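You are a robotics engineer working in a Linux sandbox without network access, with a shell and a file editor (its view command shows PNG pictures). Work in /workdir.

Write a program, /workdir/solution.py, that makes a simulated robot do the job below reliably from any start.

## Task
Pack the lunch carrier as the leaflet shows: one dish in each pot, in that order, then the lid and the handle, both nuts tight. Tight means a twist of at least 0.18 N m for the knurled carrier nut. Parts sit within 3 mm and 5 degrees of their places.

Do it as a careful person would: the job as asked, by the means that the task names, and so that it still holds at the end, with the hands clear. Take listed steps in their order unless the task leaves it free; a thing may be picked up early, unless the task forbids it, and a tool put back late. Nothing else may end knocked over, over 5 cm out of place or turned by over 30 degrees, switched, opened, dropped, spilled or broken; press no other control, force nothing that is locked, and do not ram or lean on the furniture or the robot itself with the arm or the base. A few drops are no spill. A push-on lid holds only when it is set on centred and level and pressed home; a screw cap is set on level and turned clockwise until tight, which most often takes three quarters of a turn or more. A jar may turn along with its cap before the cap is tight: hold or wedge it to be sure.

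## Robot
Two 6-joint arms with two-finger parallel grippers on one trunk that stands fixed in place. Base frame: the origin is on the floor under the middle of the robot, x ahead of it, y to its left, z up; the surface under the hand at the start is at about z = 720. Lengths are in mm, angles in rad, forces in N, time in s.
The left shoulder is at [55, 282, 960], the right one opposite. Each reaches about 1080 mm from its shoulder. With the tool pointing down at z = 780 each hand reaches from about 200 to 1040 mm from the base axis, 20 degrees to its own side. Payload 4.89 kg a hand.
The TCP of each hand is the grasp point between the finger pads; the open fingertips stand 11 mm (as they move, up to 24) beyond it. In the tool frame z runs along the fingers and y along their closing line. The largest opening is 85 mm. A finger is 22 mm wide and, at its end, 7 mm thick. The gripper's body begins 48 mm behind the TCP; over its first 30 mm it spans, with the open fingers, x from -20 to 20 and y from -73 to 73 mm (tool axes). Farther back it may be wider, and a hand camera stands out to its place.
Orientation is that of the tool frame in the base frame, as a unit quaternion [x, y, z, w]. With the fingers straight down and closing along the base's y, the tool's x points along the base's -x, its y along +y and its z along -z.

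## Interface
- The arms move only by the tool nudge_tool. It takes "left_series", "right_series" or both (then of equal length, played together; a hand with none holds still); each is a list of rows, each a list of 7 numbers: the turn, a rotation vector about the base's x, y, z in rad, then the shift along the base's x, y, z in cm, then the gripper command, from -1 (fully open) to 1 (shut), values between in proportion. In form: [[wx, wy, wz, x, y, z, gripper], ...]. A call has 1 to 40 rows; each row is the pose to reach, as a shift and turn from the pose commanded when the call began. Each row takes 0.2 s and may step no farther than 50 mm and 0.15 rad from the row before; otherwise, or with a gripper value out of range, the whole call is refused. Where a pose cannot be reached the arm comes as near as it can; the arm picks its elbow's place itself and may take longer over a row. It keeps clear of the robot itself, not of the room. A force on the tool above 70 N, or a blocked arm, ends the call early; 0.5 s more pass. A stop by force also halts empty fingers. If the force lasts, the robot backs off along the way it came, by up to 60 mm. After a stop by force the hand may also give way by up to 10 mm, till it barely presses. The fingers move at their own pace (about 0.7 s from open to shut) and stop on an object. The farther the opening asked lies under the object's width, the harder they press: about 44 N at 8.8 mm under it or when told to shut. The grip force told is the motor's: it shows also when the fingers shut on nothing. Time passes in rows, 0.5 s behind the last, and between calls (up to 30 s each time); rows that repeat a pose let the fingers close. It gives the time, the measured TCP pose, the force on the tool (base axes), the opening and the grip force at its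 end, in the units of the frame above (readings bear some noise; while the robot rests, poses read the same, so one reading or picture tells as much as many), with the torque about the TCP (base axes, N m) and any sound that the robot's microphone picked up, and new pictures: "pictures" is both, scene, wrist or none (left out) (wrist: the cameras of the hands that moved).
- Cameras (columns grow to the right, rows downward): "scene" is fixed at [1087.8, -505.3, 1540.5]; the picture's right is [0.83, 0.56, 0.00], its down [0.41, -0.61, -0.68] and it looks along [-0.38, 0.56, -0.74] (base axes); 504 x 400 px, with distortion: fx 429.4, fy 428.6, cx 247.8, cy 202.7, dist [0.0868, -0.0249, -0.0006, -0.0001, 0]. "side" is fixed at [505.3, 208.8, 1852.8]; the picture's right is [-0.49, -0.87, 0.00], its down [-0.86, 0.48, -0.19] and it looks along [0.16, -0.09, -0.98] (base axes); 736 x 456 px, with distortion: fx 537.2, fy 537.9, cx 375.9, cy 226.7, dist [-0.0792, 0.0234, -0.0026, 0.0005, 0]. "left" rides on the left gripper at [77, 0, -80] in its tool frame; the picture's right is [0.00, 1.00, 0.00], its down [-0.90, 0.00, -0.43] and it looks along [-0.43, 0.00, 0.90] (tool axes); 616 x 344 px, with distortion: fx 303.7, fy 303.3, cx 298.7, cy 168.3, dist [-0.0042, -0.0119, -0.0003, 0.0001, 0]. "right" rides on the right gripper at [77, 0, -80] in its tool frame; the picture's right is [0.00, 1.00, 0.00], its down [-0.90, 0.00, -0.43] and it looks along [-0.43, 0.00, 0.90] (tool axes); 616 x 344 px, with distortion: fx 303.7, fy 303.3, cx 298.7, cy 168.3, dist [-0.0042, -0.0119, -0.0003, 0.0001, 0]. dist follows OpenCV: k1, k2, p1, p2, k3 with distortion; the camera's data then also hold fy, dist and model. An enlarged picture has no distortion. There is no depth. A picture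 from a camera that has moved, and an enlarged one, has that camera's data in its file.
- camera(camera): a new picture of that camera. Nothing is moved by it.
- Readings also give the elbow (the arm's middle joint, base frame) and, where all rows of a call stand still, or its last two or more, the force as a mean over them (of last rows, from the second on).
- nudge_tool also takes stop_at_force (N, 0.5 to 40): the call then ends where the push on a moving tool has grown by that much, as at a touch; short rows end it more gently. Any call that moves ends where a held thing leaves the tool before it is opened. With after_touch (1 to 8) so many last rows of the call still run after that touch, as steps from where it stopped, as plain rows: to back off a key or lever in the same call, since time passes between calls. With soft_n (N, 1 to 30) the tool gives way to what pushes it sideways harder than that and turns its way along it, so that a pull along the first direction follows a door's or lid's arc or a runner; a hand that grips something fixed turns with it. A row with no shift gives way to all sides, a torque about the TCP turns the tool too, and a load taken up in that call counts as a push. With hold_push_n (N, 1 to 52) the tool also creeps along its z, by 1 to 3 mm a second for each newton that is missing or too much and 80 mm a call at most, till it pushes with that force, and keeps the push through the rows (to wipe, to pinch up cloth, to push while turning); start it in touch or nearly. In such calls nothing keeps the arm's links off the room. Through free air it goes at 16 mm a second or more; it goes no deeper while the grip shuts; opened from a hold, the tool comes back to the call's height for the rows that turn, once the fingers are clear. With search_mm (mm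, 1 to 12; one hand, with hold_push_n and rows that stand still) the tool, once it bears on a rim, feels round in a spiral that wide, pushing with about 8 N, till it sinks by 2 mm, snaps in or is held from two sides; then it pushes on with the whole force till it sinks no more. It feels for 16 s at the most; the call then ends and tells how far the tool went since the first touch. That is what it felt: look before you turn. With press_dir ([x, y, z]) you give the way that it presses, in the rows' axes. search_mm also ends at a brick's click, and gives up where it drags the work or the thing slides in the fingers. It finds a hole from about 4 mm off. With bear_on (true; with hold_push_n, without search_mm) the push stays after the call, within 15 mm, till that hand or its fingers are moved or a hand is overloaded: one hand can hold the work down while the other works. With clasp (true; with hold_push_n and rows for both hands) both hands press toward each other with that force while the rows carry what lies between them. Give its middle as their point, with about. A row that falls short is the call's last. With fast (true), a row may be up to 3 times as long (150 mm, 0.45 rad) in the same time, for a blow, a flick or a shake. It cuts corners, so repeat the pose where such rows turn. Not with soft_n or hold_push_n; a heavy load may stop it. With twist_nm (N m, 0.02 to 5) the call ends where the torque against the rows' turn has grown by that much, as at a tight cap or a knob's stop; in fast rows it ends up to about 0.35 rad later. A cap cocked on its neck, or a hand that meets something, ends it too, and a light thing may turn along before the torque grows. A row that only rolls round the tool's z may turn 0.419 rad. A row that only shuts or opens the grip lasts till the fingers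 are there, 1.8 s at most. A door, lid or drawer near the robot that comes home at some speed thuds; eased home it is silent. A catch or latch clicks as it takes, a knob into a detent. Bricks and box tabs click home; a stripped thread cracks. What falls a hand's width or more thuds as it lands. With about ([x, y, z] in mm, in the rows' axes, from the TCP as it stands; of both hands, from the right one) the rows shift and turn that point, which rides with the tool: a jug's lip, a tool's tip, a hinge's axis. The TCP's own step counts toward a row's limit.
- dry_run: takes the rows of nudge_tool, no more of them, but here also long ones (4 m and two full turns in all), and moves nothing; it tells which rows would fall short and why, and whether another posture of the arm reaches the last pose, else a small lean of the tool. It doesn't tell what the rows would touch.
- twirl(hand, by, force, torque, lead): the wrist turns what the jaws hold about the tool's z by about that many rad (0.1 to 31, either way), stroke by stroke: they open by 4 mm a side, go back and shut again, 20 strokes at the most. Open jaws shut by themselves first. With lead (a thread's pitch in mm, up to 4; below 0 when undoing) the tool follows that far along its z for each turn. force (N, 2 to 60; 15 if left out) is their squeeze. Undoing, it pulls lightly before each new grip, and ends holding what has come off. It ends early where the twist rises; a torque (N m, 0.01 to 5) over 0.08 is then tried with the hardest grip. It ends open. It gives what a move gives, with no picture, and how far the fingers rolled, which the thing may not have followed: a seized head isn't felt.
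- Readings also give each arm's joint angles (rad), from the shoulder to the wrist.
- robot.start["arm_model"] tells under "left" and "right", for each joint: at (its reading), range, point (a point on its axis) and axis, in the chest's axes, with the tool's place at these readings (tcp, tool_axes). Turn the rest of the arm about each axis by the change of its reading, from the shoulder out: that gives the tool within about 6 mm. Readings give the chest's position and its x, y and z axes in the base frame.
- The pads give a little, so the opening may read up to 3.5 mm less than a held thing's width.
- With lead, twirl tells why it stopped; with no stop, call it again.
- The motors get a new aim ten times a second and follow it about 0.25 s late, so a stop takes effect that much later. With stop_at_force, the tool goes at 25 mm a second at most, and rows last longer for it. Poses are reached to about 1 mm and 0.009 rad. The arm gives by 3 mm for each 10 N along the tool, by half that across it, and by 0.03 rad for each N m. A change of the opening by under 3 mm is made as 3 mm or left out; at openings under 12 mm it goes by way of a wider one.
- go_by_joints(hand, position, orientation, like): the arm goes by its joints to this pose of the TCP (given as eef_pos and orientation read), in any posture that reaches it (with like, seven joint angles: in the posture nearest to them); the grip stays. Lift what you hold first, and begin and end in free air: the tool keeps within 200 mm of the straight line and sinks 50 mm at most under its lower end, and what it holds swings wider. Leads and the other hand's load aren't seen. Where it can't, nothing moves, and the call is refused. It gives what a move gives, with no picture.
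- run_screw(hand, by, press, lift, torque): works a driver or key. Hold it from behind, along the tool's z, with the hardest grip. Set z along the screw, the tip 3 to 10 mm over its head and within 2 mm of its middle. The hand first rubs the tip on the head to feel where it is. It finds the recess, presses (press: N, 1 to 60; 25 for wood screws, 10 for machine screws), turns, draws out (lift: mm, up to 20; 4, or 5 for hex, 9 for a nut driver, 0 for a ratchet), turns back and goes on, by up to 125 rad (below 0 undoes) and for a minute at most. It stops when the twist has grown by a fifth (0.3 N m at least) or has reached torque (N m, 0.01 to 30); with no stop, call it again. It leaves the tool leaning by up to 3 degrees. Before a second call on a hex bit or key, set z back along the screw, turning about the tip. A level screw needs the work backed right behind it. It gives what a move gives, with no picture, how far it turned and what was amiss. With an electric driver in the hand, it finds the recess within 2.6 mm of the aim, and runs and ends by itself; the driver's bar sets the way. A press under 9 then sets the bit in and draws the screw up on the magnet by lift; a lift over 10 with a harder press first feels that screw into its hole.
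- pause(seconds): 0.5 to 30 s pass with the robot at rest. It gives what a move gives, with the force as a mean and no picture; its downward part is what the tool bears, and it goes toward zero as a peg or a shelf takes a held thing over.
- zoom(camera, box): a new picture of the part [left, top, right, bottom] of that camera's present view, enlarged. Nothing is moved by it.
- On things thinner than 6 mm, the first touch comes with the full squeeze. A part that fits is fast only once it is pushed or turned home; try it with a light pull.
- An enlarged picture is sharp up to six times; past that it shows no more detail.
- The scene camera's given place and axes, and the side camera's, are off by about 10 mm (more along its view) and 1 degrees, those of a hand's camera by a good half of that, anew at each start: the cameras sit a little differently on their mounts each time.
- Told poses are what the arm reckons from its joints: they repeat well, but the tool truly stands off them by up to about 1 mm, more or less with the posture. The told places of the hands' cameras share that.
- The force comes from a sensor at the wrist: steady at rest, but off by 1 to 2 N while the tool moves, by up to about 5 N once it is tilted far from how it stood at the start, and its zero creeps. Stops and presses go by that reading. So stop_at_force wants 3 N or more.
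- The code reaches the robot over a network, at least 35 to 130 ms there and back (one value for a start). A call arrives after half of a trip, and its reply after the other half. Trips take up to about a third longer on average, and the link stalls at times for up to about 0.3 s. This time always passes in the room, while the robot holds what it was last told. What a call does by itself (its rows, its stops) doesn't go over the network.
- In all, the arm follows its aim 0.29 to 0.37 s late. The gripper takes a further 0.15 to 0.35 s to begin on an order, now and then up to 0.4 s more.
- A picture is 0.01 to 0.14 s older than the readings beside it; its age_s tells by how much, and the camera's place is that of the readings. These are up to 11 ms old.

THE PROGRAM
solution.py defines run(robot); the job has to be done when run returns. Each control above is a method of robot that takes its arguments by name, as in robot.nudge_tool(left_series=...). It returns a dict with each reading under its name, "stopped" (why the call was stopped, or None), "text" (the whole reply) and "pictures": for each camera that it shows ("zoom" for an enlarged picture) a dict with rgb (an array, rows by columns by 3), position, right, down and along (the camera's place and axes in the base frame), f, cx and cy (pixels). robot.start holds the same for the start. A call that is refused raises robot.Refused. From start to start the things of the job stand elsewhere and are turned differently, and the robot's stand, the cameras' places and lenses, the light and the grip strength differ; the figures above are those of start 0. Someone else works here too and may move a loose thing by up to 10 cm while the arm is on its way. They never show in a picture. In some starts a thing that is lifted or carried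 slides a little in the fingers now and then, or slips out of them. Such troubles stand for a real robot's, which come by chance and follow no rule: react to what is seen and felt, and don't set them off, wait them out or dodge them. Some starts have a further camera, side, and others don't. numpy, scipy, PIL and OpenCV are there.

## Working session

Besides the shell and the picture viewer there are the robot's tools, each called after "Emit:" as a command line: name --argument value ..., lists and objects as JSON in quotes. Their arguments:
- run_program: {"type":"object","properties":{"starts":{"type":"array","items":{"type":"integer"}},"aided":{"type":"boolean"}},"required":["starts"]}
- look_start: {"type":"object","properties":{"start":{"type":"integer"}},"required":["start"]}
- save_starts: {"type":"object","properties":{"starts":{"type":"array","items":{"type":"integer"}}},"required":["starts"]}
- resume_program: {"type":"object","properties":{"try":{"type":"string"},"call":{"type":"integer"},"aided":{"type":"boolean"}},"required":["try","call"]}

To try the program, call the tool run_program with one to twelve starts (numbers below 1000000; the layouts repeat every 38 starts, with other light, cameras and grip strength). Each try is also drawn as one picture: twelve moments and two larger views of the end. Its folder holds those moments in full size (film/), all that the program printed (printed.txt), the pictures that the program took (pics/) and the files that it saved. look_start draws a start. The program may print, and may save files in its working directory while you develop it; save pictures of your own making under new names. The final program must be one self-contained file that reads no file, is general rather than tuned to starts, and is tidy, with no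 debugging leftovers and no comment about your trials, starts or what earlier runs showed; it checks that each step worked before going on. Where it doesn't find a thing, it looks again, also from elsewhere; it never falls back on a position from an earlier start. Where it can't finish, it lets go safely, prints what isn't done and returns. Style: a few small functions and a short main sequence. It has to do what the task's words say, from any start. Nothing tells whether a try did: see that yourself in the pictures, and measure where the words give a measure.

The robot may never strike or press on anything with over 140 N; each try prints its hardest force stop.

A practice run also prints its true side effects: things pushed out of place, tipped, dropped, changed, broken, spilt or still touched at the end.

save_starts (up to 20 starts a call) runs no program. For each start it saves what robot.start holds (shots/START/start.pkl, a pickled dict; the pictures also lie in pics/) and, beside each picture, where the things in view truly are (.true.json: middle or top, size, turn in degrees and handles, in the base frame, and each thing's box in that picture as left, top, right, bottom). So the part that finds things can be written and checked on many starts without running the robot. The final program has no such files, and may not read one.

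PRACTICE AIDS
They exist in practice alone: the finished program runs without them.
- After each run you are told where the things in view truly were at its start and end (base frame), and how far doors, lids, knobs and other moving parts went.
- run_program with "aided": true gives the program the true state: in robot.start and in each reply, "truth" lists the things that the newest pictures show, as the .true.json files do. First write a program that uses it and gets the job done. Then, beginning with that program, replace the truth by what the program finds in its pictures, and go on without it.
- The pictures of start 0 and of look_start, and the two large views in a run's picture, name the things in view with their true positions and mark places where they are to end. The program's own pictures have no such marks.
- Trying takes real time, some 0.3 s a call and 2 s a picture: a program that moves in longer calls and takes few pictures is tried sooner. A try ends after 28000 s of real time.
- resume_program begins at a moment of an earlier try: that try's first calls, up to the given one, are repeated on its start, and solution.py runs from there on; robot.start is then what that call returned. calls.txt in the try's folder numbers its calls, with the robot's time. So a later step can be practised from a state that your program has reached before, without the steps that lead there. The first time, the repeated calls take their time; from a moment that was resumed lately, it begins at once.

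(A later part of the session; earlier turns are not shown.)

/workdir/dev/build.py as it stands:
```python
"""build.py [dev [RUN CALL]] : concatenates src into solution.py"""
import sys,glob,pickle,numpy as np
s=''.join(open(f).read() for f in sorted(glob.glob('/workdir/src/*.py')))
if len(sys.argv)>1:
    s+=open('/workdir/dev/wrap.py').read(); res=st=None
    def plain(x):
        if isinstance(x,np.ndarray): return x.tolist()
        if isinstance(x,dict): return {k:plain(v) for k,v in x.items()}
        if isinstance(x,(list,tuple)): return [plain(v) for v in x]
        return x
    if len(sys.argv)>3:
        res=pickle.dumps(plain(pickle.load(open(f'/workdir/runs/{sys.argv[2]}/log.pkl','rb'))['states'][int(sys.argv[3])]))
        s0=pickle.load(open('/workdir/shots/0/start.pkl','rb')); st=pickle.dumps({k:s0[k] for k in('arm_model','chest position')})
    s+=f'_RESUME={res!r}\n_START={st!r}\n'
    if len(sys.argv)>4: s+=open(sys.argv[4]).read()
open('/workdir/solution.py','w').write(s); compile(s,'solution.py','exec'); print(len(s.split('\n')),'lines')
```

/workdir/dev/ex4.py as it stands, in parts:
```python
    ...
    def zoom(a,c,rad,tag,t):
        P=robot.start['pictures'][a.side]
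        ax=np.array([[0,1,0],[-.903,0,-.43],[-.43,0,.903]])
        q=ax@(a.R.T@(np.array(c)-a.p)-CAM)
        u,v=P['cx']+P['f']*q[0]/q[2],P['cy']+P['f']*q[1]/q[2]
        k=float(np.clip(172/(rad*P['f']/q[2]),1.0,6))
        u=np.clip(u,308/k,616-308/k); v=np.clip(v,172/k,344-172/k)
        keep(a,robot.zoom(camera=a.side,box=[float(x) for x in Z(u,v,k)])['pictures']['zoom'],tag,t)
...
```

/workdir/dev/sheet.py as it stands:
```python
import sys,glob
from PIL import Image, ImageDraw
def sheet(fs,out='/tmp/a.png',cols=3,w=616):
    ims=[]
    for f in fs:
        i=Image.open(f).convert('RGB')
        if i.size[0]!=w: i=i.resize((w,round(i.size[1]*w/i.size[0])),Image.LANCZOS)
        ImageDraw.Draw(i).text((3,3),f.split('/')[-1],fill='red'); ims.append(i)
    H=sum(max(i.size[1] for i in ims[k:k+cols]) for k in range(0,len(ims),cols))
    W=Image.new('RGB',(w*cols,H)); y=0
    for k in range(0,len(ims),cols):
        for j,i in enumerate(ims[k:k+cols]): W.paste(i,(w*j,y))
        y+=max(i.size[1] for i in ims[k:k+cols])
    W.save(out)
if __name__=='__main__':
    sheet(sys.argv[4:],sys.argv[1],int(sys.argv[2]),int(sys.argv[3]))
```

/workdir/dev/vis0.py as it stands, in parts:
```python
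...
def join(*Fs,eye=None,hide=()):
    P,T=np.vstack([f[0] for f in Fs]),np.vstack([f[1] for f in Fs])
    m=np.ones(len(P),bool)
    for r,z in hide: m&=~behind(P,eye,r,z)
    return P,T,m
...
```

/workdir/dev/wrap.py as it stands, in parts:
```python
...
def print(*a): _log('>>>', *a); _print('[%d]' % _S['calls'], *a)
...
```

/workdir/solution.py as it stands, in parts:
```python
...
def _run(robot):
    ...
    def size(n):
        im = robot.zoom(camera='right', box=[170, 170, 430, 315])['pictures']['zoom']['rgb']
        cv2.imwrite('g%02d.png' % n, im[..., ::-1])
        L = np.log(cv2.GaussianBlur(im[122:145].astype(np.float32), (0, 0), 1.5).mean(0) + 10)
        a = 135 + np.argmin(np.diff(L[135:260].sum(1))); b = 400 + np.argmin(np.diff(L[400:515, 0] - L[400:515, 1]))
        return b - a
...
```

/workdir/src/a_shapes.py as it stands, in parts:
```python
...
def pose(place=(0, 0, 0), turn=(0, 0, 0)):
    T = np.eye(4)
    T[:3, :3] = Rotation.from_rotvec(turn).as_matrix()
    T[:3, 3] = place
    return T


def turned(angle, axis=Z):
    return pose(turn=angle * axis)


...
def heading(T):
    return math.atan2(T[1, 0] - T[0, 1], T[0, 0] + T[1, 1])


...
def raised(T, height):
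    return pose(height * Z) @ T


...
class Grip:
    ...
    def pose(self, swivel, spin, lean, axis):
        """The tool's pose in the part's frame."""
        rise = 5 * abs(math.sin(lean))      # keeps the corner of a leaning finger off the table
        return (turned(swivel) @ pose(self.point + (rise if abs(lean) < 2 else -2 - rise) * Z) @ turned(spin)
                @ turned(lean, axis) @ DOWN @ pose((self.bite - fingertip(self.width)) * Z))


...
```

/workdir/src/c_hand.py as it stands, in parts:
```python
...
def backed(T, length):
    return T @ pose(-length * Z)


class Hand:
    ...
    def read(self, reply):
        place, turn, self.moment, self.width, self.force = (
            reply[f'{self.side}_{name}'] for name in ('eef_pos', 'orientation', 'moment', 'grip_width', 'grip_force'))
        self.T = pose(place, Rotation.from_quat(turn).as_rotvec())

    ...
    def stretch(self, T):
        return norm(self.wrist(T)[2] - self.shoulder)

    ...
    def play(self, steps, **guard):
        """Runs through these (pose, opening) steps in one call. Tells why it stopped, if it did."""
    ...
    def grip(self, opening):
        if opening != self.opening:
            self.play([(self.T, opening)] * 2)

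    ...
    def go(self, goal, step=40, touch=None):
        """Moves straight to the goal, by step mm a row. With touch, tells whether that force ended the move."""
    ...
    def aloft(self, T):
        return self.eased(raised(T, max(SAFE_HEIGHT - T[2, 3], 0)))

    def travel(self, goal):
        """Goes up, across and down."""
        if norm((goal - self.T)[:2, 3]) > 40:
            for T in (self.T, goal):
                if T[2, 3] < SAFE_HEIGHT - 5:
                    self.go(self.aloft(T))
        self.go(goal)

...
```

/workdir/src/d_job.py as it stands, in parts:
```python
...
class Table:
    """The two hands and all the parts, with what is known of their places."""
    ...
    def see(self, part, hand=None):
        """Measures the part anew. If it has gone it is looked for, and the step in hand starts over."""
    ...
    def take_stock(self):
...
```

```bash
cd /workdir && awk '/PACK corn/{f=1} /PACK pot/{f=0} f' runs/020_start149/log.txt | cut -c1-170 | head -20; sed -n 148,160p runs/020_start149/calls.txt; grep -h "load \['corn\|load \['flan\|load \['sauce" runs/020_*/log.txt | cut -c1-110
```

```text
[ 137   211 p53] PACK corn cake
[ 137   211 p53] PLAN corn cake 1 ('right', array([-0. , -0.1,  0. ]), array([ 0.07, -0.07,  0.8 ])) 1.0s
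[ 142   230 p55]  see pot right match 0.89 [839.6  46.  735.3] yaw 90.7 tilt 0.0 ERR [-0.4  1.  -1. ] yaw -0.3 tilt 0.0 0.1s
[ 142   230 p55]    carrier 0.88 [839.6  45.5 729.6] yaw -89.3 tilt 0.0 ERR [-0.4  0.5 -0.6] yaw -0.3 tilt 0.0
[ 146   235 p57]  see corn cake right match 0.99 [ 884.3 -235.1  732.1] yaw 0.0 tilt 0.0 ERR [ 0.3  0.9 -0.4] yaw 0.0 tilt 0.0 0.0s
[ 150   241 p58]  see corn cake right match 0.77 [ 884.3 -235.1  732.4] yaw -0.3 tilt 0.0 ERR [ 0.3  0.9 -0.1] yaw 0.0 tilt 0.0 0.0s
[ 162   263 p59]    load ['corn cake 0.82', 'frame 0.95'] w 48.8 2.7 d [-0.43  2.77 -0.31] [ 0. -0. -0.] frame d [0.21 0.38] |  [-2.5  1.7 -0.4] yaw 0.0 tilt -0.9 |  [-0.
[ 166   271 p59]    release corn cake [-0.06  0.07 12.13] gf 2.6
[ 174   282 p61]  see pot right match 0.90 [839.5  46.1 735.2] yaw 90.7 tilt 0.0 ERR [-0.5  1.1 -1.1] yaw -0.3 tilt 0.0 0.1s
[ 174   282 p61]    carrier 0.88 [839.6  45.6 729.3] yaw -89.4 tilt 0.0 ERR [-0.4  0.6 -0.9] yaw -0.4 tilt 0.0
[ 178   287 p63]  see corn cake right match 0.94 [841.7  45.2 741.6] yaw 43.0 tilt 0.0 ERR [-0.3  1.2  1.1] yaw 0.0 tilt 0.0 0.0s
148 238.8 s nudge_tool
149 240.6 s nudge_tool
150 240.7 s zoom
151 242.7 s nudge_tool
152 245.8 s nudge_tool
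153 247.9 s nudge_tool
154 249.6 s nudge_tool
155 251.3 s nudge_tool
156 253.2 s nudge_tool
157 255.3 s nudge_tool
158 257.0 s nudge_tool
159 258.9 s nudge_tool
160 261.8 s nudge_tool
[ 168   268 p61]    load ['corn cake 0.71', 'frame 0.93'] w 47.2 4.0 d [-1.17  3.49 -1.12] [-0.  0. -0.] frame
[ 210   332 p74]    load ['corn cake 0.85', 'frame 0.97'] w 49.2 3.6 d [-1.72 -0.33 -1.43] [ 0. -0.  0.] frame
[ 394   663 p123]    load ['sauce tub 0.88', 'frame 0.85'] w 46.3 14.2 d [ 0.99 -0.06  1.17] [-0.  0. -0.] fra
[ 471   826 p143]    load ['flan 0.57', 'frame 0.88'] w 46.1 3.2 d [-0.19 -0.16 -0.16] [ 0. -0. -0.] frame d [
[ 162   248 p59]    load ['corn cake 0.73', 'frame 0.93'] w 48.6 2.5 d [-2.03 -4.42 -1.83] [ 0. -0.  0.] frame
[ 334   522 p107]    load ['sauce tub 0.95', 'frame 0.87'] w 47.7 3.3 d [-0.07  0.52 -0.12] [-0.  0.  0.] fram
[ 414   654 p127]    load ['flan 0.57', 'frame 0.89'] w 46.4 2.9 d [ 0.27 -0.11  0.34] [-0. -0. -0.] frame d [
[ 165   264 p59]    load ['corn cake 0.90', 'frame 0.93'] w 48.8 2.1 d [-2.06 -0.24 -1.61] [-0.  0. -0.] frame
[ 322   552 p99]    load ['sauce tub 0.96', 'frame 0.88'] w 47.6 6.3 d [-0.43 -1.11 -0.35] [-0.  0.  0.] frame
[ 401   694 p119]    load ['flan 0.70', 'frame 0.83'] w 47.2 2.3 d [ 0.66 -0.17  0.5 ] [ 0.  0. -0.] frame d [
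[ 160   241 p59]    load ['corn cake 0.91', 'frame 0.93'] w 49.6 2.2 d [-1.64 -0.78 -1.35] [-0.  0.  0.] frame
[ 318   520 p99]    load ['sauce tub 0.97', 'frame 0.88'] w 48.4 3.4 d [-0.52 -1.06 -0.5 ] [-0. -0. -0.] frame
[ 396   676 p119]    load ['flan 0.52', 'frame 0.81'] w 47.6 3.0 d [-0.43 -0.18 -0.42] [-0.  0.  0.] frame d [
[ 162   248 p59]    load ['corn cake 0.93', 'frame 0.92'] w 49.5 1.6 d [-1.17 -1.39 -1.08] [-0. -0. -0.] frame
[ 221   358 p83]    load ['corn cake 0.95', 'frame 0.95'] w 49.2 2.1 d [-1.15 -0.13 -0.94] [ 0. -0. -0.] frame
[ 195   321 p68]    load ['corn cake 0.81', 'frame 0.95'] w 49.9 2.3 d [-0.68 -0.37 -0.6 ] [0. 0. 0.] frame d 
[ 354   596 p108]    load ['sauce tub 0.79', 'frame 0.87'] w 46.8 10.4 d [-0.26 -0.06 -0.22] [-0.  0.  0.] fra
[ 433   742 p128]    load ['flan 0.62', 'frame 0.80'] w 47.1 2.6 d [ 0.35 -0.03  0.31] [-0.  0.  0.] frame d [
[ 162   263 p59]    load ['corn cake 0.82', 'frame 0.95'] w 48.8 2.7 d [-0.43  2.77 -0.31] [ 0. -0. -0.] frame
```

```bash
cd /workdir && cat > dev/x3.py <<'EOF'

def _run(robot):
    hand = Hand(robot, 'right'); T0 = hand.T
    def size(n):
        im = robot.zoom(camera='right', box=[170, 170, 430, 315])['pictures']['zoom']['rgb']
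        cv2.imwrite('g%02d.png' % n, im[..., ::-1])
        L = np.log(cv2.GaussianBlur(im[122:145].astype(np.float32), (0, 0), 1.5).mean(0) + 10)
        a = 128 + np.argmax(np.diff(L[128:240, 0])); b = 420 + np.argmin(np.diff(L[420:525, 0]))
        return b - a
    px = size(0); W = W0
    for k, seq in enumerate(SEQS):
        out = []
        for w in seq:
            ws = w if isinstance(w, list) else [w] * 2
            st = hand.play([(hand.T, W + x) for x in ws])
            out.append('%.1f>%.1f %.1fN%s' % (ws[-1], hand.width - W, hand.force, '!' if st else ''))
        hand.play([(hand.T, W + ws[-1])] * 10); out.append('then %.1f %.1fN' % (hand.width - W, hand.force))
        hand.grip(72); hand.play([(hand.T, 72)] * 8); W = W0 * size(k + 1) / px
        print(k, ' | '.join(out), 'W %.1f' % W)
        if W < 44: break
W0 = 56
SEQS = [[-1.5], [-2.5], [-3], [-2.5, -5.6], [-2, -5.1], [-1.5, -4.6], [-2.5, -5.6], [-3, -6.1], [-3.5], [-4], [-4.5], [-2.5, -5.6, -8.7], [-5.5], [3.1, 0, -3.1], [3.1, 0, -3.1]]
EOF
python dev/build.py dev 020_start149 137 dev/x3.py
```

```text
1392 lines
```

Emit:
resume_program --try "020_start149" --call 152

```text
start 149: the program ran to its end; ended at 390 s after 89 calls; force stops 0; side effects: carrier cake broken; picture: runs/023_start149/film.png
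truly, at the start (base frame, mm): lunch carrier frame middle [840.0, 45.0, 816.0], turned -89.0 degrees; carrier pot middle [913.0, 266.0, 749.0], turned -114.0 degrees; thick corn cake middle [884.0, -236.0, 744.0], turned 168.0 degrees; carrier pot middle [715.0, 218.0, 749.0], turned -89.0 degrees; pork patty middle [848.0, -372.0, 745.0], turned -143.0 degrees; carrier pot middle [901.0, 463.0, 749.0], turned 142.0 degrees; green sauce tub middle [657.0, -270.0, 741.0], turned -113.0 degrees; carrier pot middle [662.0, 474.0, 749.0], turned 118.0 degrees; little caramel flan middle [762.0, -407.0, 737.0], turned -24.0 degrees; carrier lid middle [718.0, -133.0, 744.0], turned -95.0 degrees; carrier handle middle [685.0, 29.0, 760.0], turned 44.0 degrees; knurled carrier nut middle [951.0, -141.0, 733.0], turned -87.0 degrees; knurled carrier nut middle [872.0, -119.0, 738.0], turned 10.0 degrees; green serving mat middle [794.0, -301.0, 732.0], turned -89.0 degrees; lunch board middle [790.0, 44.0, 725.0], turned -89.0 degrees
truly, at the end (base frame, mm): lunch carrier frame middle [840.0, 45.0, 816.0], turned -89.0 degrees; carrier pot middle [913.0, 266.0, 749.0], turned -114.0 degrees; thick corn cake middle [886.0, -235.0, 744.0], turned 171.0 degrees; carrier pot middle [840.0, 45.0, 755.0], turned -89.0 degrees; pork patty middle [849.0, -372.0, 745.0], turned -143.0 degrees; carrier pot middle [901.0, 463.0, 749.0], turned 142.0 degrees; green sauce tub middle [657.0, -270.0, 741.0], turned -113.0 degrees; carrier pot middle [662.0, 474.0, 749.0], turned 118.0 degrees; little caramel flan middle [762.0, -407.0, 737.0], turned -25.0 degrees; carrier lid middle [718.0, -133.0, 744.0], turned -95.0 degrees; carrier handle middle [685.0, 29.0, 760.0], turned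 44.0 degrees; knurled carrier nut middle [951.0, -141.0, 733.0], turned -87.0 degrees; knurled carrier nut middle [872.0, -119.0, 738.0], turned 10.0 degrees; green serving mat middle [795.0, -300.0, 732.0], turned -90.0 degrees; lunch board middle [790.0, 44.0, 725.0], turned -89.0 degrees; lunch carrier leaflet middle [1153.0, -16.0, 853.0], turned -80.0 degrees
[6] 0 -1.5>-1.6 0.8N | then -1.6 0.6N W 56.2
[11] 1 -2.5>-3.8 1.2N | then -3.8 0.5N W 56.3
[16] 2 -3.0>-4.3 0.9N | then -4.3 0.8N W 56.2
[22] 3 -2.5>-3.0 1.0N | -5.6>-7.4 2.5N | then -7.4 2.0N W 56.3
[28] 4 -2.0>-2.3 1.2N | -5.1>-5.1 1.5N! | then -5.1 1.1N W 55.5
[34] 5 -1.5>-1.1 0.7N | -4.6>-4.7 1.7N! | then -4.7 1.5N W 56.0
[40] 6 -2.5>-2.4 1.1N | -5.6>-4.0 0.3N! | then -5.6 1.1N W 54.2
[46] 7 -3.0>-4.2 1.1N | -6.1>-5.8 0.7N! | then -5.8 0.7N W 53.2
[51] 8 -3.5>-3.6 0.5N | then -3.6 1.1N W 53.9
[56] 9 -4.0>-4.3 0.7N | then -4.3 0.7N W 53.9
[61] 10 -4.5>-5.5 1.4N | then -5.5 1.3N W 53.1
[68] 11 -2.5>-2.7 0.5N | -5.6>-5.1 1.1N! | -8.7>-8.3 1.0N! | then -8.3 1.6N W 49.7
[73] 12 -5.5>-7.7 3.0N | then -7.3 3.5N W 49.4
[80] 13 3.1>2.6 0.1N | 0.0>-0.2 0.2N | -3.1>-3.0 1.1N! | then -3.0 0.5N W 49.8
[87] 14 3.1>2.6 0.0N | 0.0>-0.6 0.0N | -3.1>-3.4 0.6N | then -3.0 0.9N W 49.7
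[87] END 389 s
```

```bash
cd /workdir && ls -d runs/016* runs/017* runs/018*; for r in runs/016* runs/017* runs/018*; do echo == $r; cut -c1-260 $r/printed.txt; done; python dev/sheet.py /tmp/a.png 4 400 runs/023_start149/g*.png
```

```text
runs/016_start35
runs/017_start19
runs/018_start19
== runs/016_start35
[17] corn cake 59.0>59.2: 0.0 0.0 | 56.0>55.2: 0.2 0.3 | 53.0>52.8: 1.2 1.1 | 50.0>49.5: 2.8 2.4
[27] corn cake 62.0>61.2: 0.0 0.0 | 57.5>57.2: 0.1 0.0 | 54.5>54.8: 1.5 0.8 | 51.5>51.2: 1.7 1.3 | 48.5>48.5: 4.2 3.4
[37] corn cake 62.0>62.0: 0.0 0.1 | 56.0>56.0: 0.1 0.1 | 53.0>51.2: 2.0 1.6 | 50.0>50.5: 10.8 1.9 | 47.0>46.8: 3.3 3.3
[53] corn cake 62.0>61.2: 0.1 0.0 | 56.0>55.2: 0.2 0.0 | 53.0>52.8: 0.9 1.2 | 50.0>49.2: 1.7 1.7 | 47.0>47.2: 3.7 3.3 | 50.0>50.5: 1.0 1.0 | 53.0>53.5: 0.5 0.2 | 56.0>56.5: 0.0 0.1
[78] pork patty 57.0>56.5: 0.0 0.1 | 54.0>53.5: 0.9 0.6 | 51.0>51.2: 3.7 3.9 | 48.0>49.5: 8.2 8.2
[88] pork patty 60.0>60.0: 0.0 0.1 | 55.5>54.8: 0.1 0.1 | 52.5>52.5: 1.4 0.8 | 49.5>50.5: 5.7 5.7 | 46.5>48.5: 6.8 7.1
[98] pork patty 60.0>59.5: 0.1 0.1 | 54.0>53.5: 0.1 0.1 | 51.0>50.8: 1.0 1.3 | 48.0>48.8: 5.1 5.7 | 45.0>47.2: 7.4 8.1
[114] pork patty 60.0>59.2: 0.0 0.1 | 54.0>53.2: 0.0 0.0 | 51.0>50.8: 0.5 0.9 | 48.0>48.0: 1.2 0.4 | 45.0>46.0: 4.5 4.2 | 48.0>48.5: 0.1 0.0 | 51.0>51.2: 0.1 0.1 | 54.0>54.5: 0.0 0.0
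[139] sauce tub 52.0>51.2: 0.0 0.0 | 49.0>48.5: 0.5 0.4 | 46.0>47.5: 5.6 6.1 | 43.0>46.8: 17.1 17.5
[147] sauce tub 55.0>54.5: 0.0 0.0 | 50.5>50.5: 0.0 0.0 | 47.5>48.0: 0.4 2.4 | 44.5>47.2: 12.7 12.6
[155] sauce tub 55.0>55.2: 0.1 0.0 | 49.0>49.2: 0.1 0.1 | 46.0>47.5: 7.6 7.9 | 43.0>46.8: 14.9 15.5
[168] sauce tub 55.0>54.8: 0.2 0.1 | 49.0>48.8: 0.0 0.1 | 46.0>47.5: 6.7 6.8 | 43.0>46.8: 14.5 14.3 | 43.0>46.8: 14.3 14.7 | 46.0>48.0: 5.6 5.6 | 49.0>48.0: 5.1 4.7
[193] flan 57.0>57.2: 0.1 0.1 | 54.0>54.5: 0.2 0.7 | 51.0>50.5: 2.4 0.8 | 48.0>48.0: 2.0 1.8
[203] flan 60.0>59.5: 0.0 0.1 | 55.5>55.5: 0.6 0.9 | 52.5>52.8: 0.1 0.3 | 49.5>48.8: 2.1 1.7 | 46.5>46.8: 2.6 3.2
[213] flan 60.0>60.0: 0.0 0.0 | 54.0>54.0: 0.3 0.8 | 51.0>50.0: 3.2 1.3 | 48.0>48.0: 2.4 2.0 | 45.0>46.0: 3.4 3.1
[229] flan 60.0>59.2: 0.1 0.0 | 54.0>53.5: 0.7 0.9 | 51.0>51.2: 1.4 1.2 | 48.0>48.0: 2.5 2.1 | 45.0>46.0: 3.6 3.9 | 48.0>48.5: 3.0 1.9 | 51.0>50.5: 10.5 0.1 | 54.0>53.5: 0.1 0.1
[238] END 555 s
== runs/017_start19
[0] left [-0.32 -0.32 -0.79]
[20] END 251 s
Traceback (most recent call last):
  File "solution.py", line 1259, in run
    try: _run(_Spy(robot))
         ~~~~^^^^^^^^^^^^^
  File "solution.py", line 1279, in _run
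    print(kind.name, ' | '.join(out), _S['last'][hand.side + '_wrist_force'])
                                      ~~~~~~~~~~^^^^^^^^^^^^^^^^^^^^^^^^^^^^
KeyError: 'left_wrist_force'
== runs/018_start19
[0] left [-0.32 -0.32 -0.79]
[20] corn cake 72.0>72.0: 0.1 0.0 | 59.0>59.1: 0.2 0.0 | 56.0>56.1: 0.3 0.3 | 53.0>51.6: 1.3 1.2 | 50.0>49.2: 2.0 1.8
[32] corn cake 72.0>72.0: 0.0 0.1 | 59.0>58.8: 0.0 0.0 | 56.0>56.1: 0.1 0.0 | 53.0>51.3: 1.1 1.3 | 50.0>48.9: 1.8 2.0
[38] corn cake 72.0>71.7: 0.0 0.0 | 50.5>50.7: 1.3 0.9
[50] corn cake 72.0>71.7: 0.1 0.0 | 59.0>58.8: 0.1 0.1 | 56.0>56.1: 0.1 0.1 | 53.0>52.8: 0.3 0.1 | 50.0>48.3: 1.7 2.0
[56] corn cake 72.0>71.1: 0.1 0.0 | 50.5>49.5: 1.2 1.0
[68] corn cake 72.0>71.1: 0.1 0.0 | 59.0>58.5: 0.1 0.1 | 56.0>55.2: 0.0 0.1 | 53.0>52.8: 0.6 0.5 | 50.0>48.0: 2.3 2.0
[69] 1.5 48.0
[71] 2.0 48.0
[81] END 348 s
```

View /tmp/a.png

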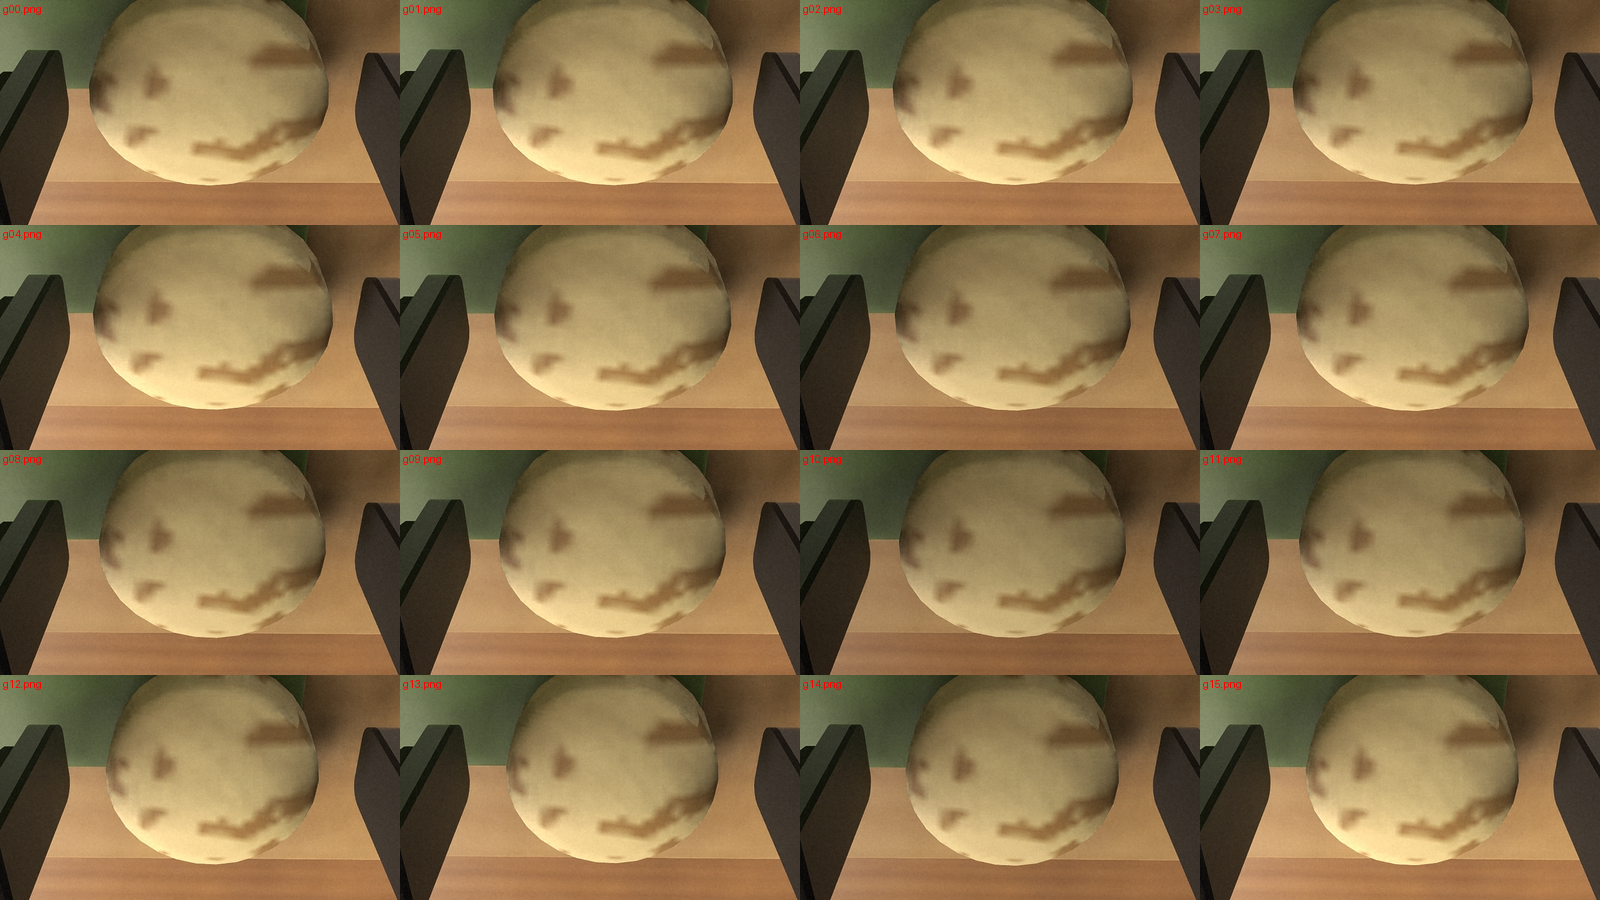

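```bash
cd /workdir && python - <<'EOF'
s=open('dev/x3.py').read()
s=s[:s.index('SEQS = ')]+'SEQS = [[-3.5]] * 5 + [[-4]] * 6 + [[-4.5]] * 5 + [[-5]] * 4\n'
open('dev/x3.py','w').write(s)
s=s.replace("a = 128 + np.argmax(np.diff(L[128:240, 0])); b = 420 + np.argmin(np.diff(L[420:525, 0]))","a = 135 + np.argmin(np.diff(L[135:260].sum(1))); b = 400 + np.argmin(np.diff(L[400:515, 0] - L[400:515, 1]))").replace('W0 = 56','W0 = 54')
s=s[:s.index('SEQS = ')]+'SEQS = [[-2]] * 3 + [[-2.5]] * 6 + [[-3]] * 8 + [[-3.5]] * 4\n'
open('dev/x4.py','w').write(s)
EOF
python dev/build.py dev 020_start149 137 dev/x3.py
```

```text
1392 lines
```

Emit:
resume_program --try "020_start149" --call 152

```text
start 149: the program ran to its end; ended at 416 s after 103 calls; force stops 0; side effects: none; picture: runs/024_start149/film.png
truly, at the start (base frame, mm): lunch carrier frame middle [840.0, 45.0, 816.0], turned -89.0 degrees; carrier pot middle [913.0, 266.0, 749.0], turned -114.0 degrees; thick corn cake middle [884.0, -236.0, 744.0], turned 168.0 degrees; carrier pot middle [715.0, 218.0, 749.0], turned -89.0 degrees; pork patty middle [848.0, -372.0, 745.0], turned -143.0 degrees; carrier pot middle [901.0, 463.0, 749.0], turned 142.0 degrees; green sauce tub middle [657.0, -270.0, 741.0], turned -113.0 degrees; carrier pot middle [662.0, 474.0, 749.0], turned 118.0 degrees; little caramel flan middle [762.0, -407.0, 737.0], turned -24.0 degrees; carrier lid middle [718.0, -133.0, 744.0], turned -95.0 degrees; carrier handle middle [685.0, 29.0, 760.0], turned 44.0 degrees; knurled carrier nut middle [951.0, -141.0, 733.0], turned -87.0 degrees; knurled carrier nut middle [872.0, -119.0, 738.0], turned 10.0 degrees; green serving mat middle [794.0, -301.0, 732.0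], turned -89.0 degrees; lunch board middle [790.0, 44.0, 725.0], turned -89.0 degrees
truly, at the end (base frame, mm): lunch carrier frame middle [840.0, 45.0, 816.0], turned -89.0 degrees; carrier pot middle [913.0, 266.0, 749.0], turned -114.0 degrees; thick corn cake middle [886.0, -234.0, 744.0], turned 171.0 degrees; carrier pot middle [840.0, 45.0, 755.0], turned -89.0 degrees; pork patty middle [848.0, -372.0, 745.0], turned -143.0 degrees; carrier pot middle [901.0, 463.0, 749.0], turned 142.0 degrees; green sauce tub middle [657.0, -270.0, 741.0], turned -113.0 degrees; carrier pot middle [662.0, 474.0, 749.0], turned 118.0 degrees; little caramel flan middle [762.0, -408.0, 737.0], turned -25.0 degrees; carrier lid middle [718.0, -133.0, 744.0], turned -95.0 degrees; carrier handle middle [685.0, 29.0, 760.0], turned 44.0 degrees; knurled carrier nut middle [872.0, -119.0, 738.0], turned 10.0 degrees; green serving mat middle [794.0, -301.0, 732.0], turned -89.0 degrees; lunch board middle [790.0, 44.0, 725.0], turned -89.0 degrees; lunch carrier leaflet middle [1153.0, -16.0, 853.0], turned -80.0 degrees; small yellow t-shirt middle [1288.0, -394.0, 741.0], its own corners (two of the hem, then the upper outer ends) [[1227.0, -473.0, 722.0], [1277.0, -458.0, 742.0], [1382.0, -473.0, 723.0], [1251.0, -301.0, 721.0]], the middle of its top edge [1375.0, -423.0, 728.0], 26% lying open
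[6] 0 -3.5>-4.8 1.6N | then -4.8 0.9N W 56.0
[11] 1 -3.5>-3.6 1.1N | then -3.6 1.4N W 56.0
[16] 2 -3.5>-4.4 1.1N | then -4.4 1.1N W 56.0
[21] 3 -3.5>-3.2 0.8N! | then -3.6 1.0N W 56.2
[26] 4 -3.5>-4.6 1.1N | then -4.6 1.0N W 56.3
[31] 5 -4.0>-5.5 1.3N | then -5.5 1.6N W 56.3
[36] 6 -4.0>-4.3 1.3N | then -4.3 0.6N W 56.2
[41] 7 -4.0>-4.2 1.2N! | then -4.2 1.1N W 56.2
[46] 8 -4.0>-4.2 0.7N | then -4.2 0.5N W 56.2
[51] 9 -4.0>-3.8 0.9N! | then -4.2 0.4N W 56.2
[56] 10 -4.0>-3.8 1.6N! | then -4.2 0.6N W 56.0
[61] 11 -4.5>-4.8 1.3N | then -4.8 1.2N W 56.2
[66] 12 -4.5>-4.6 0.7N | then -4.6 0.7N W 56.0
[71] 13 -4.5>-6.4 2.1N | then -6.4 1.9N W 56.0
[76] 14 -4.5>-4.0 3.9N! | then -4.8 0.9N W 55.7
[81] 15 -4.5>-4.1 1.7N! | then -4.5 1.1N W 56.0
[86] 16 -5.0>-5.2 0.8N | then -5.2 0.6N W 56.2
[91] 17 -5.0>-5.4 1.1N | then -5.4 0.7N W 55.8
[96] 18 -5.0>-4.6 1.3N! | then -5.0 0.8N W 55.7
[101] 19 -5.0>-4.1 5.0N! | then -5.3 0.8N W 54.9
[101] END 416 s
```

```bash
cd /workdir && python dev/build.py dev 020_start149 216 dev/x4.py
```

```text
1392 lines
```

Emit:
resume_program --try "020_start149" --call 231

```text
start 149: the program ran to its end; ended at 490 s after 63 calls; force stops 0; side effects: carrier patty broken; picture: runs/025_start149/film.png
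truly, at the start (base frame, mm): lunch carrier frame middle [840.0, 45.0, 816.0], turned -89.0 degrees; carrier pot middle [913.0, 266.0, 749.0], turned -114.0 degrees; thick corn cake middle [884.0, -236.0, 744.0], turned 168.0 degrees; carrier pot middle [715.0, 218.0, 749.0], turned -89.0 degrees; pork patty middle [848.0, -372.0, 745.0], turned -143.0 degrees; carrier pot middle [901.0, 463.0, 749.0], turned 142.0 degrees; green sauce tub middle [657.0, -270.0, 741.0], turned -113.0 degrees; carrier pot middle [662.0, 474.0, 749.0], turned 118.0 degrees; little caramel flan middle [762.0, -407.0, 737.0], turned -24.0 degrees; carrier lid middle [718.0, -133.0, 744.0], turned -95.0 degrees; carrier handle middle [685.0, 29.0, 760.0], turned 44.0 degrees; knurled carrier nut middle [951.0, -141.0, 733.0], turned -87.0 degrees; knurled carrier nut middle [872.0, -119.0, 738.0], turned 10.0 degrees; green serving mat middle [794.0, -301.0, 732.0], turned -89.0 degrees; lunch board middle [790.0, 44.0, 725.0], turned -89.0 degrees
truly, at the end (base frame, mm): lunch carrier frame middle [840.0, 45.0, 816.0], turned -89.0 degrees; carrier pot middle [841.0, 45.0, 789.0], turned -89.0 degrees; carrier pot middle [840.0, 45.0, 755.0], turned -89.0 degrees; pork patty middle [848.0, -372.0, 745.0], turned -142.0 degrees; carrier pot middle [901.0, 463.0, 749.0], turned 142.0 degrees; green sauce tub middle [657.0, -270.0, 741.0], turned -113.0 degrees; carrier pot middle [662.0, 474.0, 749.0], turned 118.0 degrees; little caramel flan middle [762.0, -407.0, 737.0], turned -24.0 degrees; carrier lid middle [718.0, -133.0, 744.0], turned -95.0 degrees; carrier handle middle [685.0, 29.0, 760.0], turned 44.0 degrees; knurled carrier nut middle [951.0, -141.0, 733.0],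 turned -87.0 degrees; knurled carrier nut middle [872.0, -119.0, 738.0], turned 10.0 degrees; green serving mat middle [794.0, -300.0, 732.0], turned -89.0 degrees; lunch board middle [790.0, 44.0, 725.0], turned -89.0 degrees; small yellow t-shirt middle [1288.0, -394.0, 741.0], its own corners (two of the hem, then the upper outer ends) [[1227.0, -473.0, 722.0], [1277.0, -458.0, 742.0], [1382.0, -473.0, 723.0], [1251.0, -301.0, 721.0]], the middle of its top edge [1375.0, -423.0, 728.0], 26% lying open
[6] 0 -2.0>-2.0 2.2N | then -2.0 1.7N W 54.0
[11] 1 -2.0>-2.4 0.1N! | then -2.4 0.1N W 51.4
[16] 2 -2.0>-2.2 0.1N! | then -2.2 0.0N W 48.9
[21] 3 -2.5>-2.9 3.4N | then -2.9 3.7N W 48.7
[26] 4 -2.5>-1.9 3.0N | then -1.9 3.1N W 48.7
[31] 5 -2.5>-2.7 3.8N | then -2.7 3.6N W 48.9
[36] 6 -2.5>-2.1 3.2N | then -2.1 3.2N W 49.0
[41] 7 -2.5>-2.6 4.2N | then -2.6 4.2N W 48.7
[46] 8 -2.5>-2.7 4.0N | then -2.7 4.0N W 48.7
[51] 9 -3.0>-3.1 0.0N! | then -3.1 0.1N W 45.8
[56] 10 -3.0>-2.6 4.5N | then -2.6 5.3N W 45.8
[61] 11 -3.0>-3.0 0.1N! | then -3.0 0.0N W 42.7
[61] END 489 s
```

```bash
cd /workdir && sed -i 's/^SEQS = .*/SEQS = [[-2]] * 2/' dev/x4.py && python dev/build.py dev 020_start149 216 dev/x4.py
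```

```text
1392 lines
```

Emit:
resume_program --try "020_start149" --call 231

```text
start 149: the program ran to its end; ended at 404 s after 13 calls; force stops 0; side effects: none; picture: runs/026_start149/film.png
truly, at the start (base frame, mm): lunch carrier frame middle [840.0, 45.0, 816.0], turned -89.0 degrees; carrier pot middle [913.0, 266.0, 749.0], turned -114.0 degrees; thick corn cake middle [884.0, -236.0, 744.0], turned 168.0 degrees; carrier pot middle [715.0, 218.0, 749.0], turned -89.0 degrees; pork patty middle [848.0, -372.0, 745.0], turned -143.0 degrees; carrier pot middle [901.0, 463.0, 749.0], turned 142.0 degrees; green sauce tub middle [657.0, -270.0, 741.0], turned -113.0 degrees; carrier pot middle [662.0, 474.0, 749.0], turned 118.0 degrees; little caramel flan middle [762.0, -407.0, 737.0], turned -24.0 degrees; carrier lid middle [718.0, -133.0, 744.0], turned -95.0 degrees; carrier handle middle [685.0, 29.0, 760.0], turned 44.0 degrees; knurled carrier nut middle [951.0, -141.0, 733.0], turned -87.0 degrees; knurled carrier nut middle [872.0, -119.0, 738.0], turned 10.0 degrees; green serving mat middle [794.0, -301.0, 732.0], turned -89.0 degrees; lunch board middle [790.0, 44.0, 725.0], turned -89.0 degrees
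truly, at the end (base frame, mm): lunch carrier frame middle [840.0, 45.0, 816.0], turned -89.0 degrees; carrier pot middle [841.0, 45.0, 789.0], turned -89.0 degrees; carrier pot middle [840.0, 45.0, 755.0], turned -89.0 degrees; pork patty middle [848.0, -371.0, 745.0], turned -143.0 degrees; carrier pot middle [901.0, 463.0, 749.0], turned 142.0 degrees; green sauce tub middle [657.0, -270.0, 741.0], turned -113.0 degrees; carrier pot middle [662.0, 474.0, 749.0], turned 118.0 degrees; little caramel flan middle [762.0, -407.0, 737.0], turned -24.0 degrees; carrier lid middle [718.0, -133.0, 744.0], turned -95.0 degrees; carrier handle middle [685.0, 29.0, 760.0], turned 44.0 degrees; knurled carrier nut middle [951.0, -141.0, 733.0], turned -87.0 degrees; knurled carrier nut middle [872.0, -119.0, 738.0], turned 10.0 degrees; green serving mat middle [794.0, -300.0, 732.0], turned -89.0 degrees; lunch board middle [790.0, 44.0, 725.0], turned -89.0 degrees; small yellow t-shirt middle [1288.0, -394.0, 741.0], its own corners (two of the hem, then the upper outer ends) [[1227.0, -473.0, 722.0], [1277.0, -458.0, 742.0], [1382.0, -473.0, 723.0], [1251.0, -301.0, 721.0]], the middle of its top edge [1375.0, -423.0, 728.0], 26% lying open
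[6] 0 -2.0>-2.0 2.2N | then -2.0 1.7N W 54.0
[11] 1 -2.0>-2.4 0.1N! | then -2.4 0.1N W 51.4
[11] END 404 s
```

```bash
cd /workdir && sed -i 's/^SEQS = .*/SEQS = [[3.1, 0, -3.1]]/' dev/x4.py && python dev/build.py dev 020_start149 216 dev/x4.py
```

```text
1392 lines
```

Emit:
resume_program --try "020_start149" --call 231

```text
start 149: the program ran to its end; ended at 397 s after 10 calls; force stops 0; side effects: none; picture: runs/027_start149/film.png
truly, at the start (base frame, mm): lunch carrier frame middle [840.0, 45.0, 816.0], turned -89.0 degrees; carrier pot middle [913.0, 266.0, 749.0], turned -114.0 degrees; thick corn cake middle [884.0, -236.0, 744.0], turned 168.0 degrees; carrier pot middle [715.0, 218.0, 749.0], turned -89.0 degrees; pork patty middle [848.0, -372.0, 745.0], turned -143.0 degrees; carrier pot middle [901.0, 463.0, 749.0], turned 142.0 degrees; green sauce tub middle [657.0, -270.0, 741.0], turned -113.0 degrees; carrier pot middle [662.0, 474.0, 749.0], turned 118.0 degrees; little caramel flan middle [762.0, -407.0, 737.0], turned -24.0 degrees; carrier lid middle [718.0, -133.0, 744.0], turned -95.0 degrees; carrier handle middle [685.0, 29.0, 760.0], turned 44.0 degrees; knurled carrier nut middle [951.0, -141.0, 733.0], turned -87.0 degrees; knurled carrier nut middle [872.0, -119.0, 738.0], turned 10.0 degrees; green serving mat middle [794.0, -301.0, 732.0], turned -89.0 degrees; lunch board middle [790.0, 44.0, 725.0], turned -89.0 degrees
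truly, at the end (base frame, mm): lunch carrier frame middle [840.0, 45.0, 816.0], turned -89.0 degrees; carrier pot middle [841.0, 45.0, 789.0], turned -89.0 degrees; carrier pot middle [840.0, 45.0, 755.0], turned -89.0 degrees; pork patty middle [848.0, -371.0, 745.0], turned -142.0 degrees; carrier pot middle [901.0, 463.0, 749.0], turned 142.0 degrees; green sauce tub middle [657.0, -270.0, 741.0], turned -113.0 degrees; carrier pot middle [662.0, 474.0, 749.0], turned 118.0 degrees; little caramel flan middle [762.0, -407.0, 737.0], turned -24.0 degrees; carrier lid middle [718.0, -133.0, 744.0], turned -95.0 degrees; carrier handle middle [685.0, 29.0, 760.0], turned 44.0 degrees; knurled carrier nut middle [951.0, -141.0, 733.0], turned -87.0 degrees; knurled carrier nut middle [872.0, -119.0, 738.0], turned 10.0 degrees; green serving mat middle [794.0, -301.0, 732.0], turned -89.0 degrees; lunch board middle [790.0, 44.0, 725.0], turned -89.0 degrees; small yellow t-shirt middle [1288.0, -394.0, 741.0], its own corners (two of the hem, then the upper outer ends) [[1227.0, -473.0, 722.0], [1277.0, -458.0, 742.0], [1382.0, -473.0, 723.0], [1251.0, -301.0, 721.0]], the middle of its top edge [1375.0, -423.0, 728.0], 26% lying open
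[8] 0 3.1>2.4 0.1N | 0.0>-0.8 0.0N | -3.1>-3.2 4.2N | then -3.2 3.3N W 53.8
[8] END 397 s
```

```bash
cd /workdir && cat > dev/x4.py <<'EOF'

def _run(robot):
    hand = Hand(robot, 'right'); T0 = hand.T
    def size():
        im = robot.zoom(camera='right', box=[170, 170, 430, 315])['pictures']['zoom']['rgb']
        L = np.log(cv2.GaussianBlur(im[122:145].astype(np.float32), (0, 0), 1.5).mean(0) + 10)
        a = 135 + np.argmin(np.diff(L[135:260].sum(1))); b = 400 + np.argmin(np.diff(L[400:515, 0] - L[400:515, 1]))
        return b - a
    px = size(); W = 54; res = {}; Ws = []
    for k in range(90):
        name = list(SEQS)[k % len(SEQS)]; st = False
        for w in SEQS[name]: st = hand.play([(T0, W + w)] * 2) or st
        hand.play([(T0, W + w)] * 4); out = '%.1f%s' % (hand.force, '!' if st else '')
        low = hand.force < 0.4 or st
        hand.grip(W + 14)
        if low:
            old, W = W, 54 * size() / px; out += '(%.1f)' % (old - W); Ws.append(round(W, 1))
        res.setdefault(name, []).append(out)
        if W < 36: break
    for name in res: print(name, ' '.join(res[name]))
    print(Ws)
SEQS = dict(far=[-1.5], near=[1.6, -1.5], mid=[4, -1.5], step3=[4.7, 1.6, -1.5], near2=[0.9, -2.2])
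EOF
python dev/build.py dev 020_start149 216 dev/x4.py
```

```text
1392 lines
```

Emit:
resume_program --try "020_start149" --call 231

```text
start 149: the program ran to its end; ended at 913 s after 374 calls; force stops 0; side effects: carrier patty broken; picture: runs/028_start149/film.png
truly, at the start (base frame, mm): lunch carrier frame middle [840.0, 45.0, 816.0], turned -89.0 degrees; carrier pot middle [913.0, 266.0, 749.0], turned -114.0 degrees; thick corn cake middle [884.0, -236.0, 744.0], turned 168.0 degrees; carrier pot middle [715.0, 218.0, 749.0], turned -89.0 degrees; pork patty middle [848.0, -372.0, 745.0], turned -143.0 degrees; carrier pot middle [901.0, 463.0, 749.0], turned 142.0 degrees; green sauce tub middle [657.0, -270.0, 741.0], turned -113.0 degrees; carrier pot middle [662.0, 474.0, 749.0], turned 118.0 degrees; little caramel flan middle [762.0, -407.0, 737.0], turned -24.0 degrees; carrier lid middle [718.0, -133.0, 744.0], turned -95.0 degrees; carrier handle middle [685.0, 29.0, 760.0], turned 44.0 degrees; knurled carrier nut middle [951.0, -141.0, 733.0], turned -87.0 degrees; knurled carrier nut middle [872.0, -119.0, 738.0], turned 10.0 degrees; green serving mat middle [794.0, -301.0, 732.0], turned -89.0 degrees; lunch board middle [790.0, 44.0, 725.0], turned -89.0 degrees
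truly, at the end (base frame, mm): lunch carrier frame middle [840.0, 45.0, 816.0], turned -89.0 degrees; carrier pot middle [841.0, 45.0, 789.0], turned -89.0 degrees; carrier pot middle [840.0, 45.0, 755.0], turned -89.0 degrees; pork patty middle [852.0, -371.0, 745.0], turned -136.0 degrees; carrier pot middle [901.0, 463.0, 749.0], turned 142.0 degrees; green sauce tub middle [657.0, -270.0, 741.0], turned -113.0 degrees; carrier pot middle [662.0, 474.0, 749.0], turned 118.0 degrees; little caramel flan middle [762.0, -408.0, 737.0], turned -25.0 degrees; carrier lid middle [718.0, -133.0, 744.0], turned -95.0 degrees; carrier handle middle [685.0, 29.0, 760.0], turned 44.0 degrees; knurled carrier nut middle [951.0, -141.0, 733.0], turned -87.0 degrees; knurled carrier nut middle [872.0, -119.0, 738.0], turned 10.0 degrees; green serving mat middle [795.0, -300.0, 732.0], turned -89.0 degrees; lunch board middle [790.0, 44.0, 725.0], turned -89.0 degrees; small yellow t-shirt middle [1288.0, -394.0, 741.0], its own corners (two of the hem, then the upper outer ends) [[1227.0, -473.0, 722.0], [1277.0, -458.0, 742.0], [1382.0, -473.0, 723.0], [1251.0, -301.0, 721.0]], the middle of its top edge [1375.0, -423.0, 728.0], 26% lying open
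[372] far 0.6 0.7 0.3(0.3) 0.7 0.1(1.9) 1.5 0.6 1.6 0.1(2.2) 1.4 5.4 1.4 1.2 1.3 1.9 1.2 1.5 2.0
[372] near 0.3(-0.2) 0.7 1.3 1.4 0.9 1.1 1.6 0.1!(1.7) 0.3!(1.7) 1.0 2.4 0.7 0.6 1.3 1.3 0.9 0.7 0.9
[372] mid 0.4 1.3 0.8 0.7 0.6 1.4 0.8 1.4 2.5 0.5 3.4 0.9 0.4 1.0 0.7 1.1 0.6 0.7
[372] step3 1.4 0.5 0.9 1.4 1.0 1.2 0.1(0.5) 0.9 4.8 0.7 5.4 1.9 1.5 1.5 2.5 2.0 1.3 1.7
[372] near2 2.6 0.0(3.1) 0.2(2.6) 0.7 2.2 2.2 4.2 0.7 0.0(1.4) 1.4!(1.7) 3.4 2.5 2.6 3.0 2.5 3.1 2.6 2.8
[372] [np.float64(54.2), np.float64(51.1), np.float64(50.8), np.float64(48.1), np.float64(46.3), np.float64(45.8), np.float64(44.1), np.float64(41.9), np.float64(40.2), np.float64(38.8), np.float64(37.1)]
[372] END 913 s
```

```bash
cd /workdir && cat > dev/x5.py <<'EOF'

def _run(robot):
    table = Table(robot); table.take_stock(); hand = table.hands[1]
    def force():
        f = []
        for _ in range(4): hand.play([(hand.T, hand.opening)] * 2); f.append(hand.force)
        return f
    def pic(): return hand.robot.zoom(camera='right', box=[170, 150, 430, 295])['pictures']['zoom']['rgb']
    for part, overs in zip(table.dishes, ([2, 2.7, 3.5], [1.2, 1.6, 2], [1, 1.5, 2], [2, 3, 4])):
        kind = part.kind; table.see(part, hand)
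        grasp = kind.grip.pose(0, 0, 0.1, Y); part.T = part.T @ turned(-heading(part.T)); hand.grip(kind.grip.wide)
        if hand.stretch(part.T @ grasp) > 780: grasp = kind.grip.pose(0, 0, -0.2, Y)
        hand.travel(backed(part.T @ grasp, 40)); at = part.T @ grasp
        for over in overs:
            hand.go(at, step=4, touch=4); hand.grip(kind.grip.width - over); f0 = force(); z0 = hand.robot.pause(seconds=1)['right_wrist_force'][2]
            a = pic(); cv2.imwrite('%s%.1f_a.png' % (kind.name[:4], over), a[..., ::-1])
            hand.go(raised(at, 15), step=5); z1 = hand.robot.pause(seconds=1)['right_wrist_force'][2]; f1 = force()
            for d in ((0, 0, 60), (-160, 0, 60), (-160, 0, 180), (-160, 0, 60), (0, 0, 60), (0, 0, 15)):
                if hand.force > 0.15: hand.go(pose(d) @ at)
            f2 = force(); a = pic(); cv2.imwrite('%s%.1f_b.png' % (kind.name[:4], over), a[..., ::-1])
            print(kind.name, over, 'w', hand.width, f0, f1, f2, 'dz %.2f' % (z1 - z0))
            if np.mean(f2) < 0.15: hand.grip(kind.grip.wide)
            hand.go(at, step=3, touch=4); hand.grip(kind.grip.wide); hand.play([(hand.T, hand.opening)] * 20)
        hand.go(backed(hand.T, 40)); hand.go(hand.aloft(hand.T)); hand.grip(85)
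EOF
python dev/build.py dev 020_start149 137 dev/x5.py
```

```text
1394 lines
```

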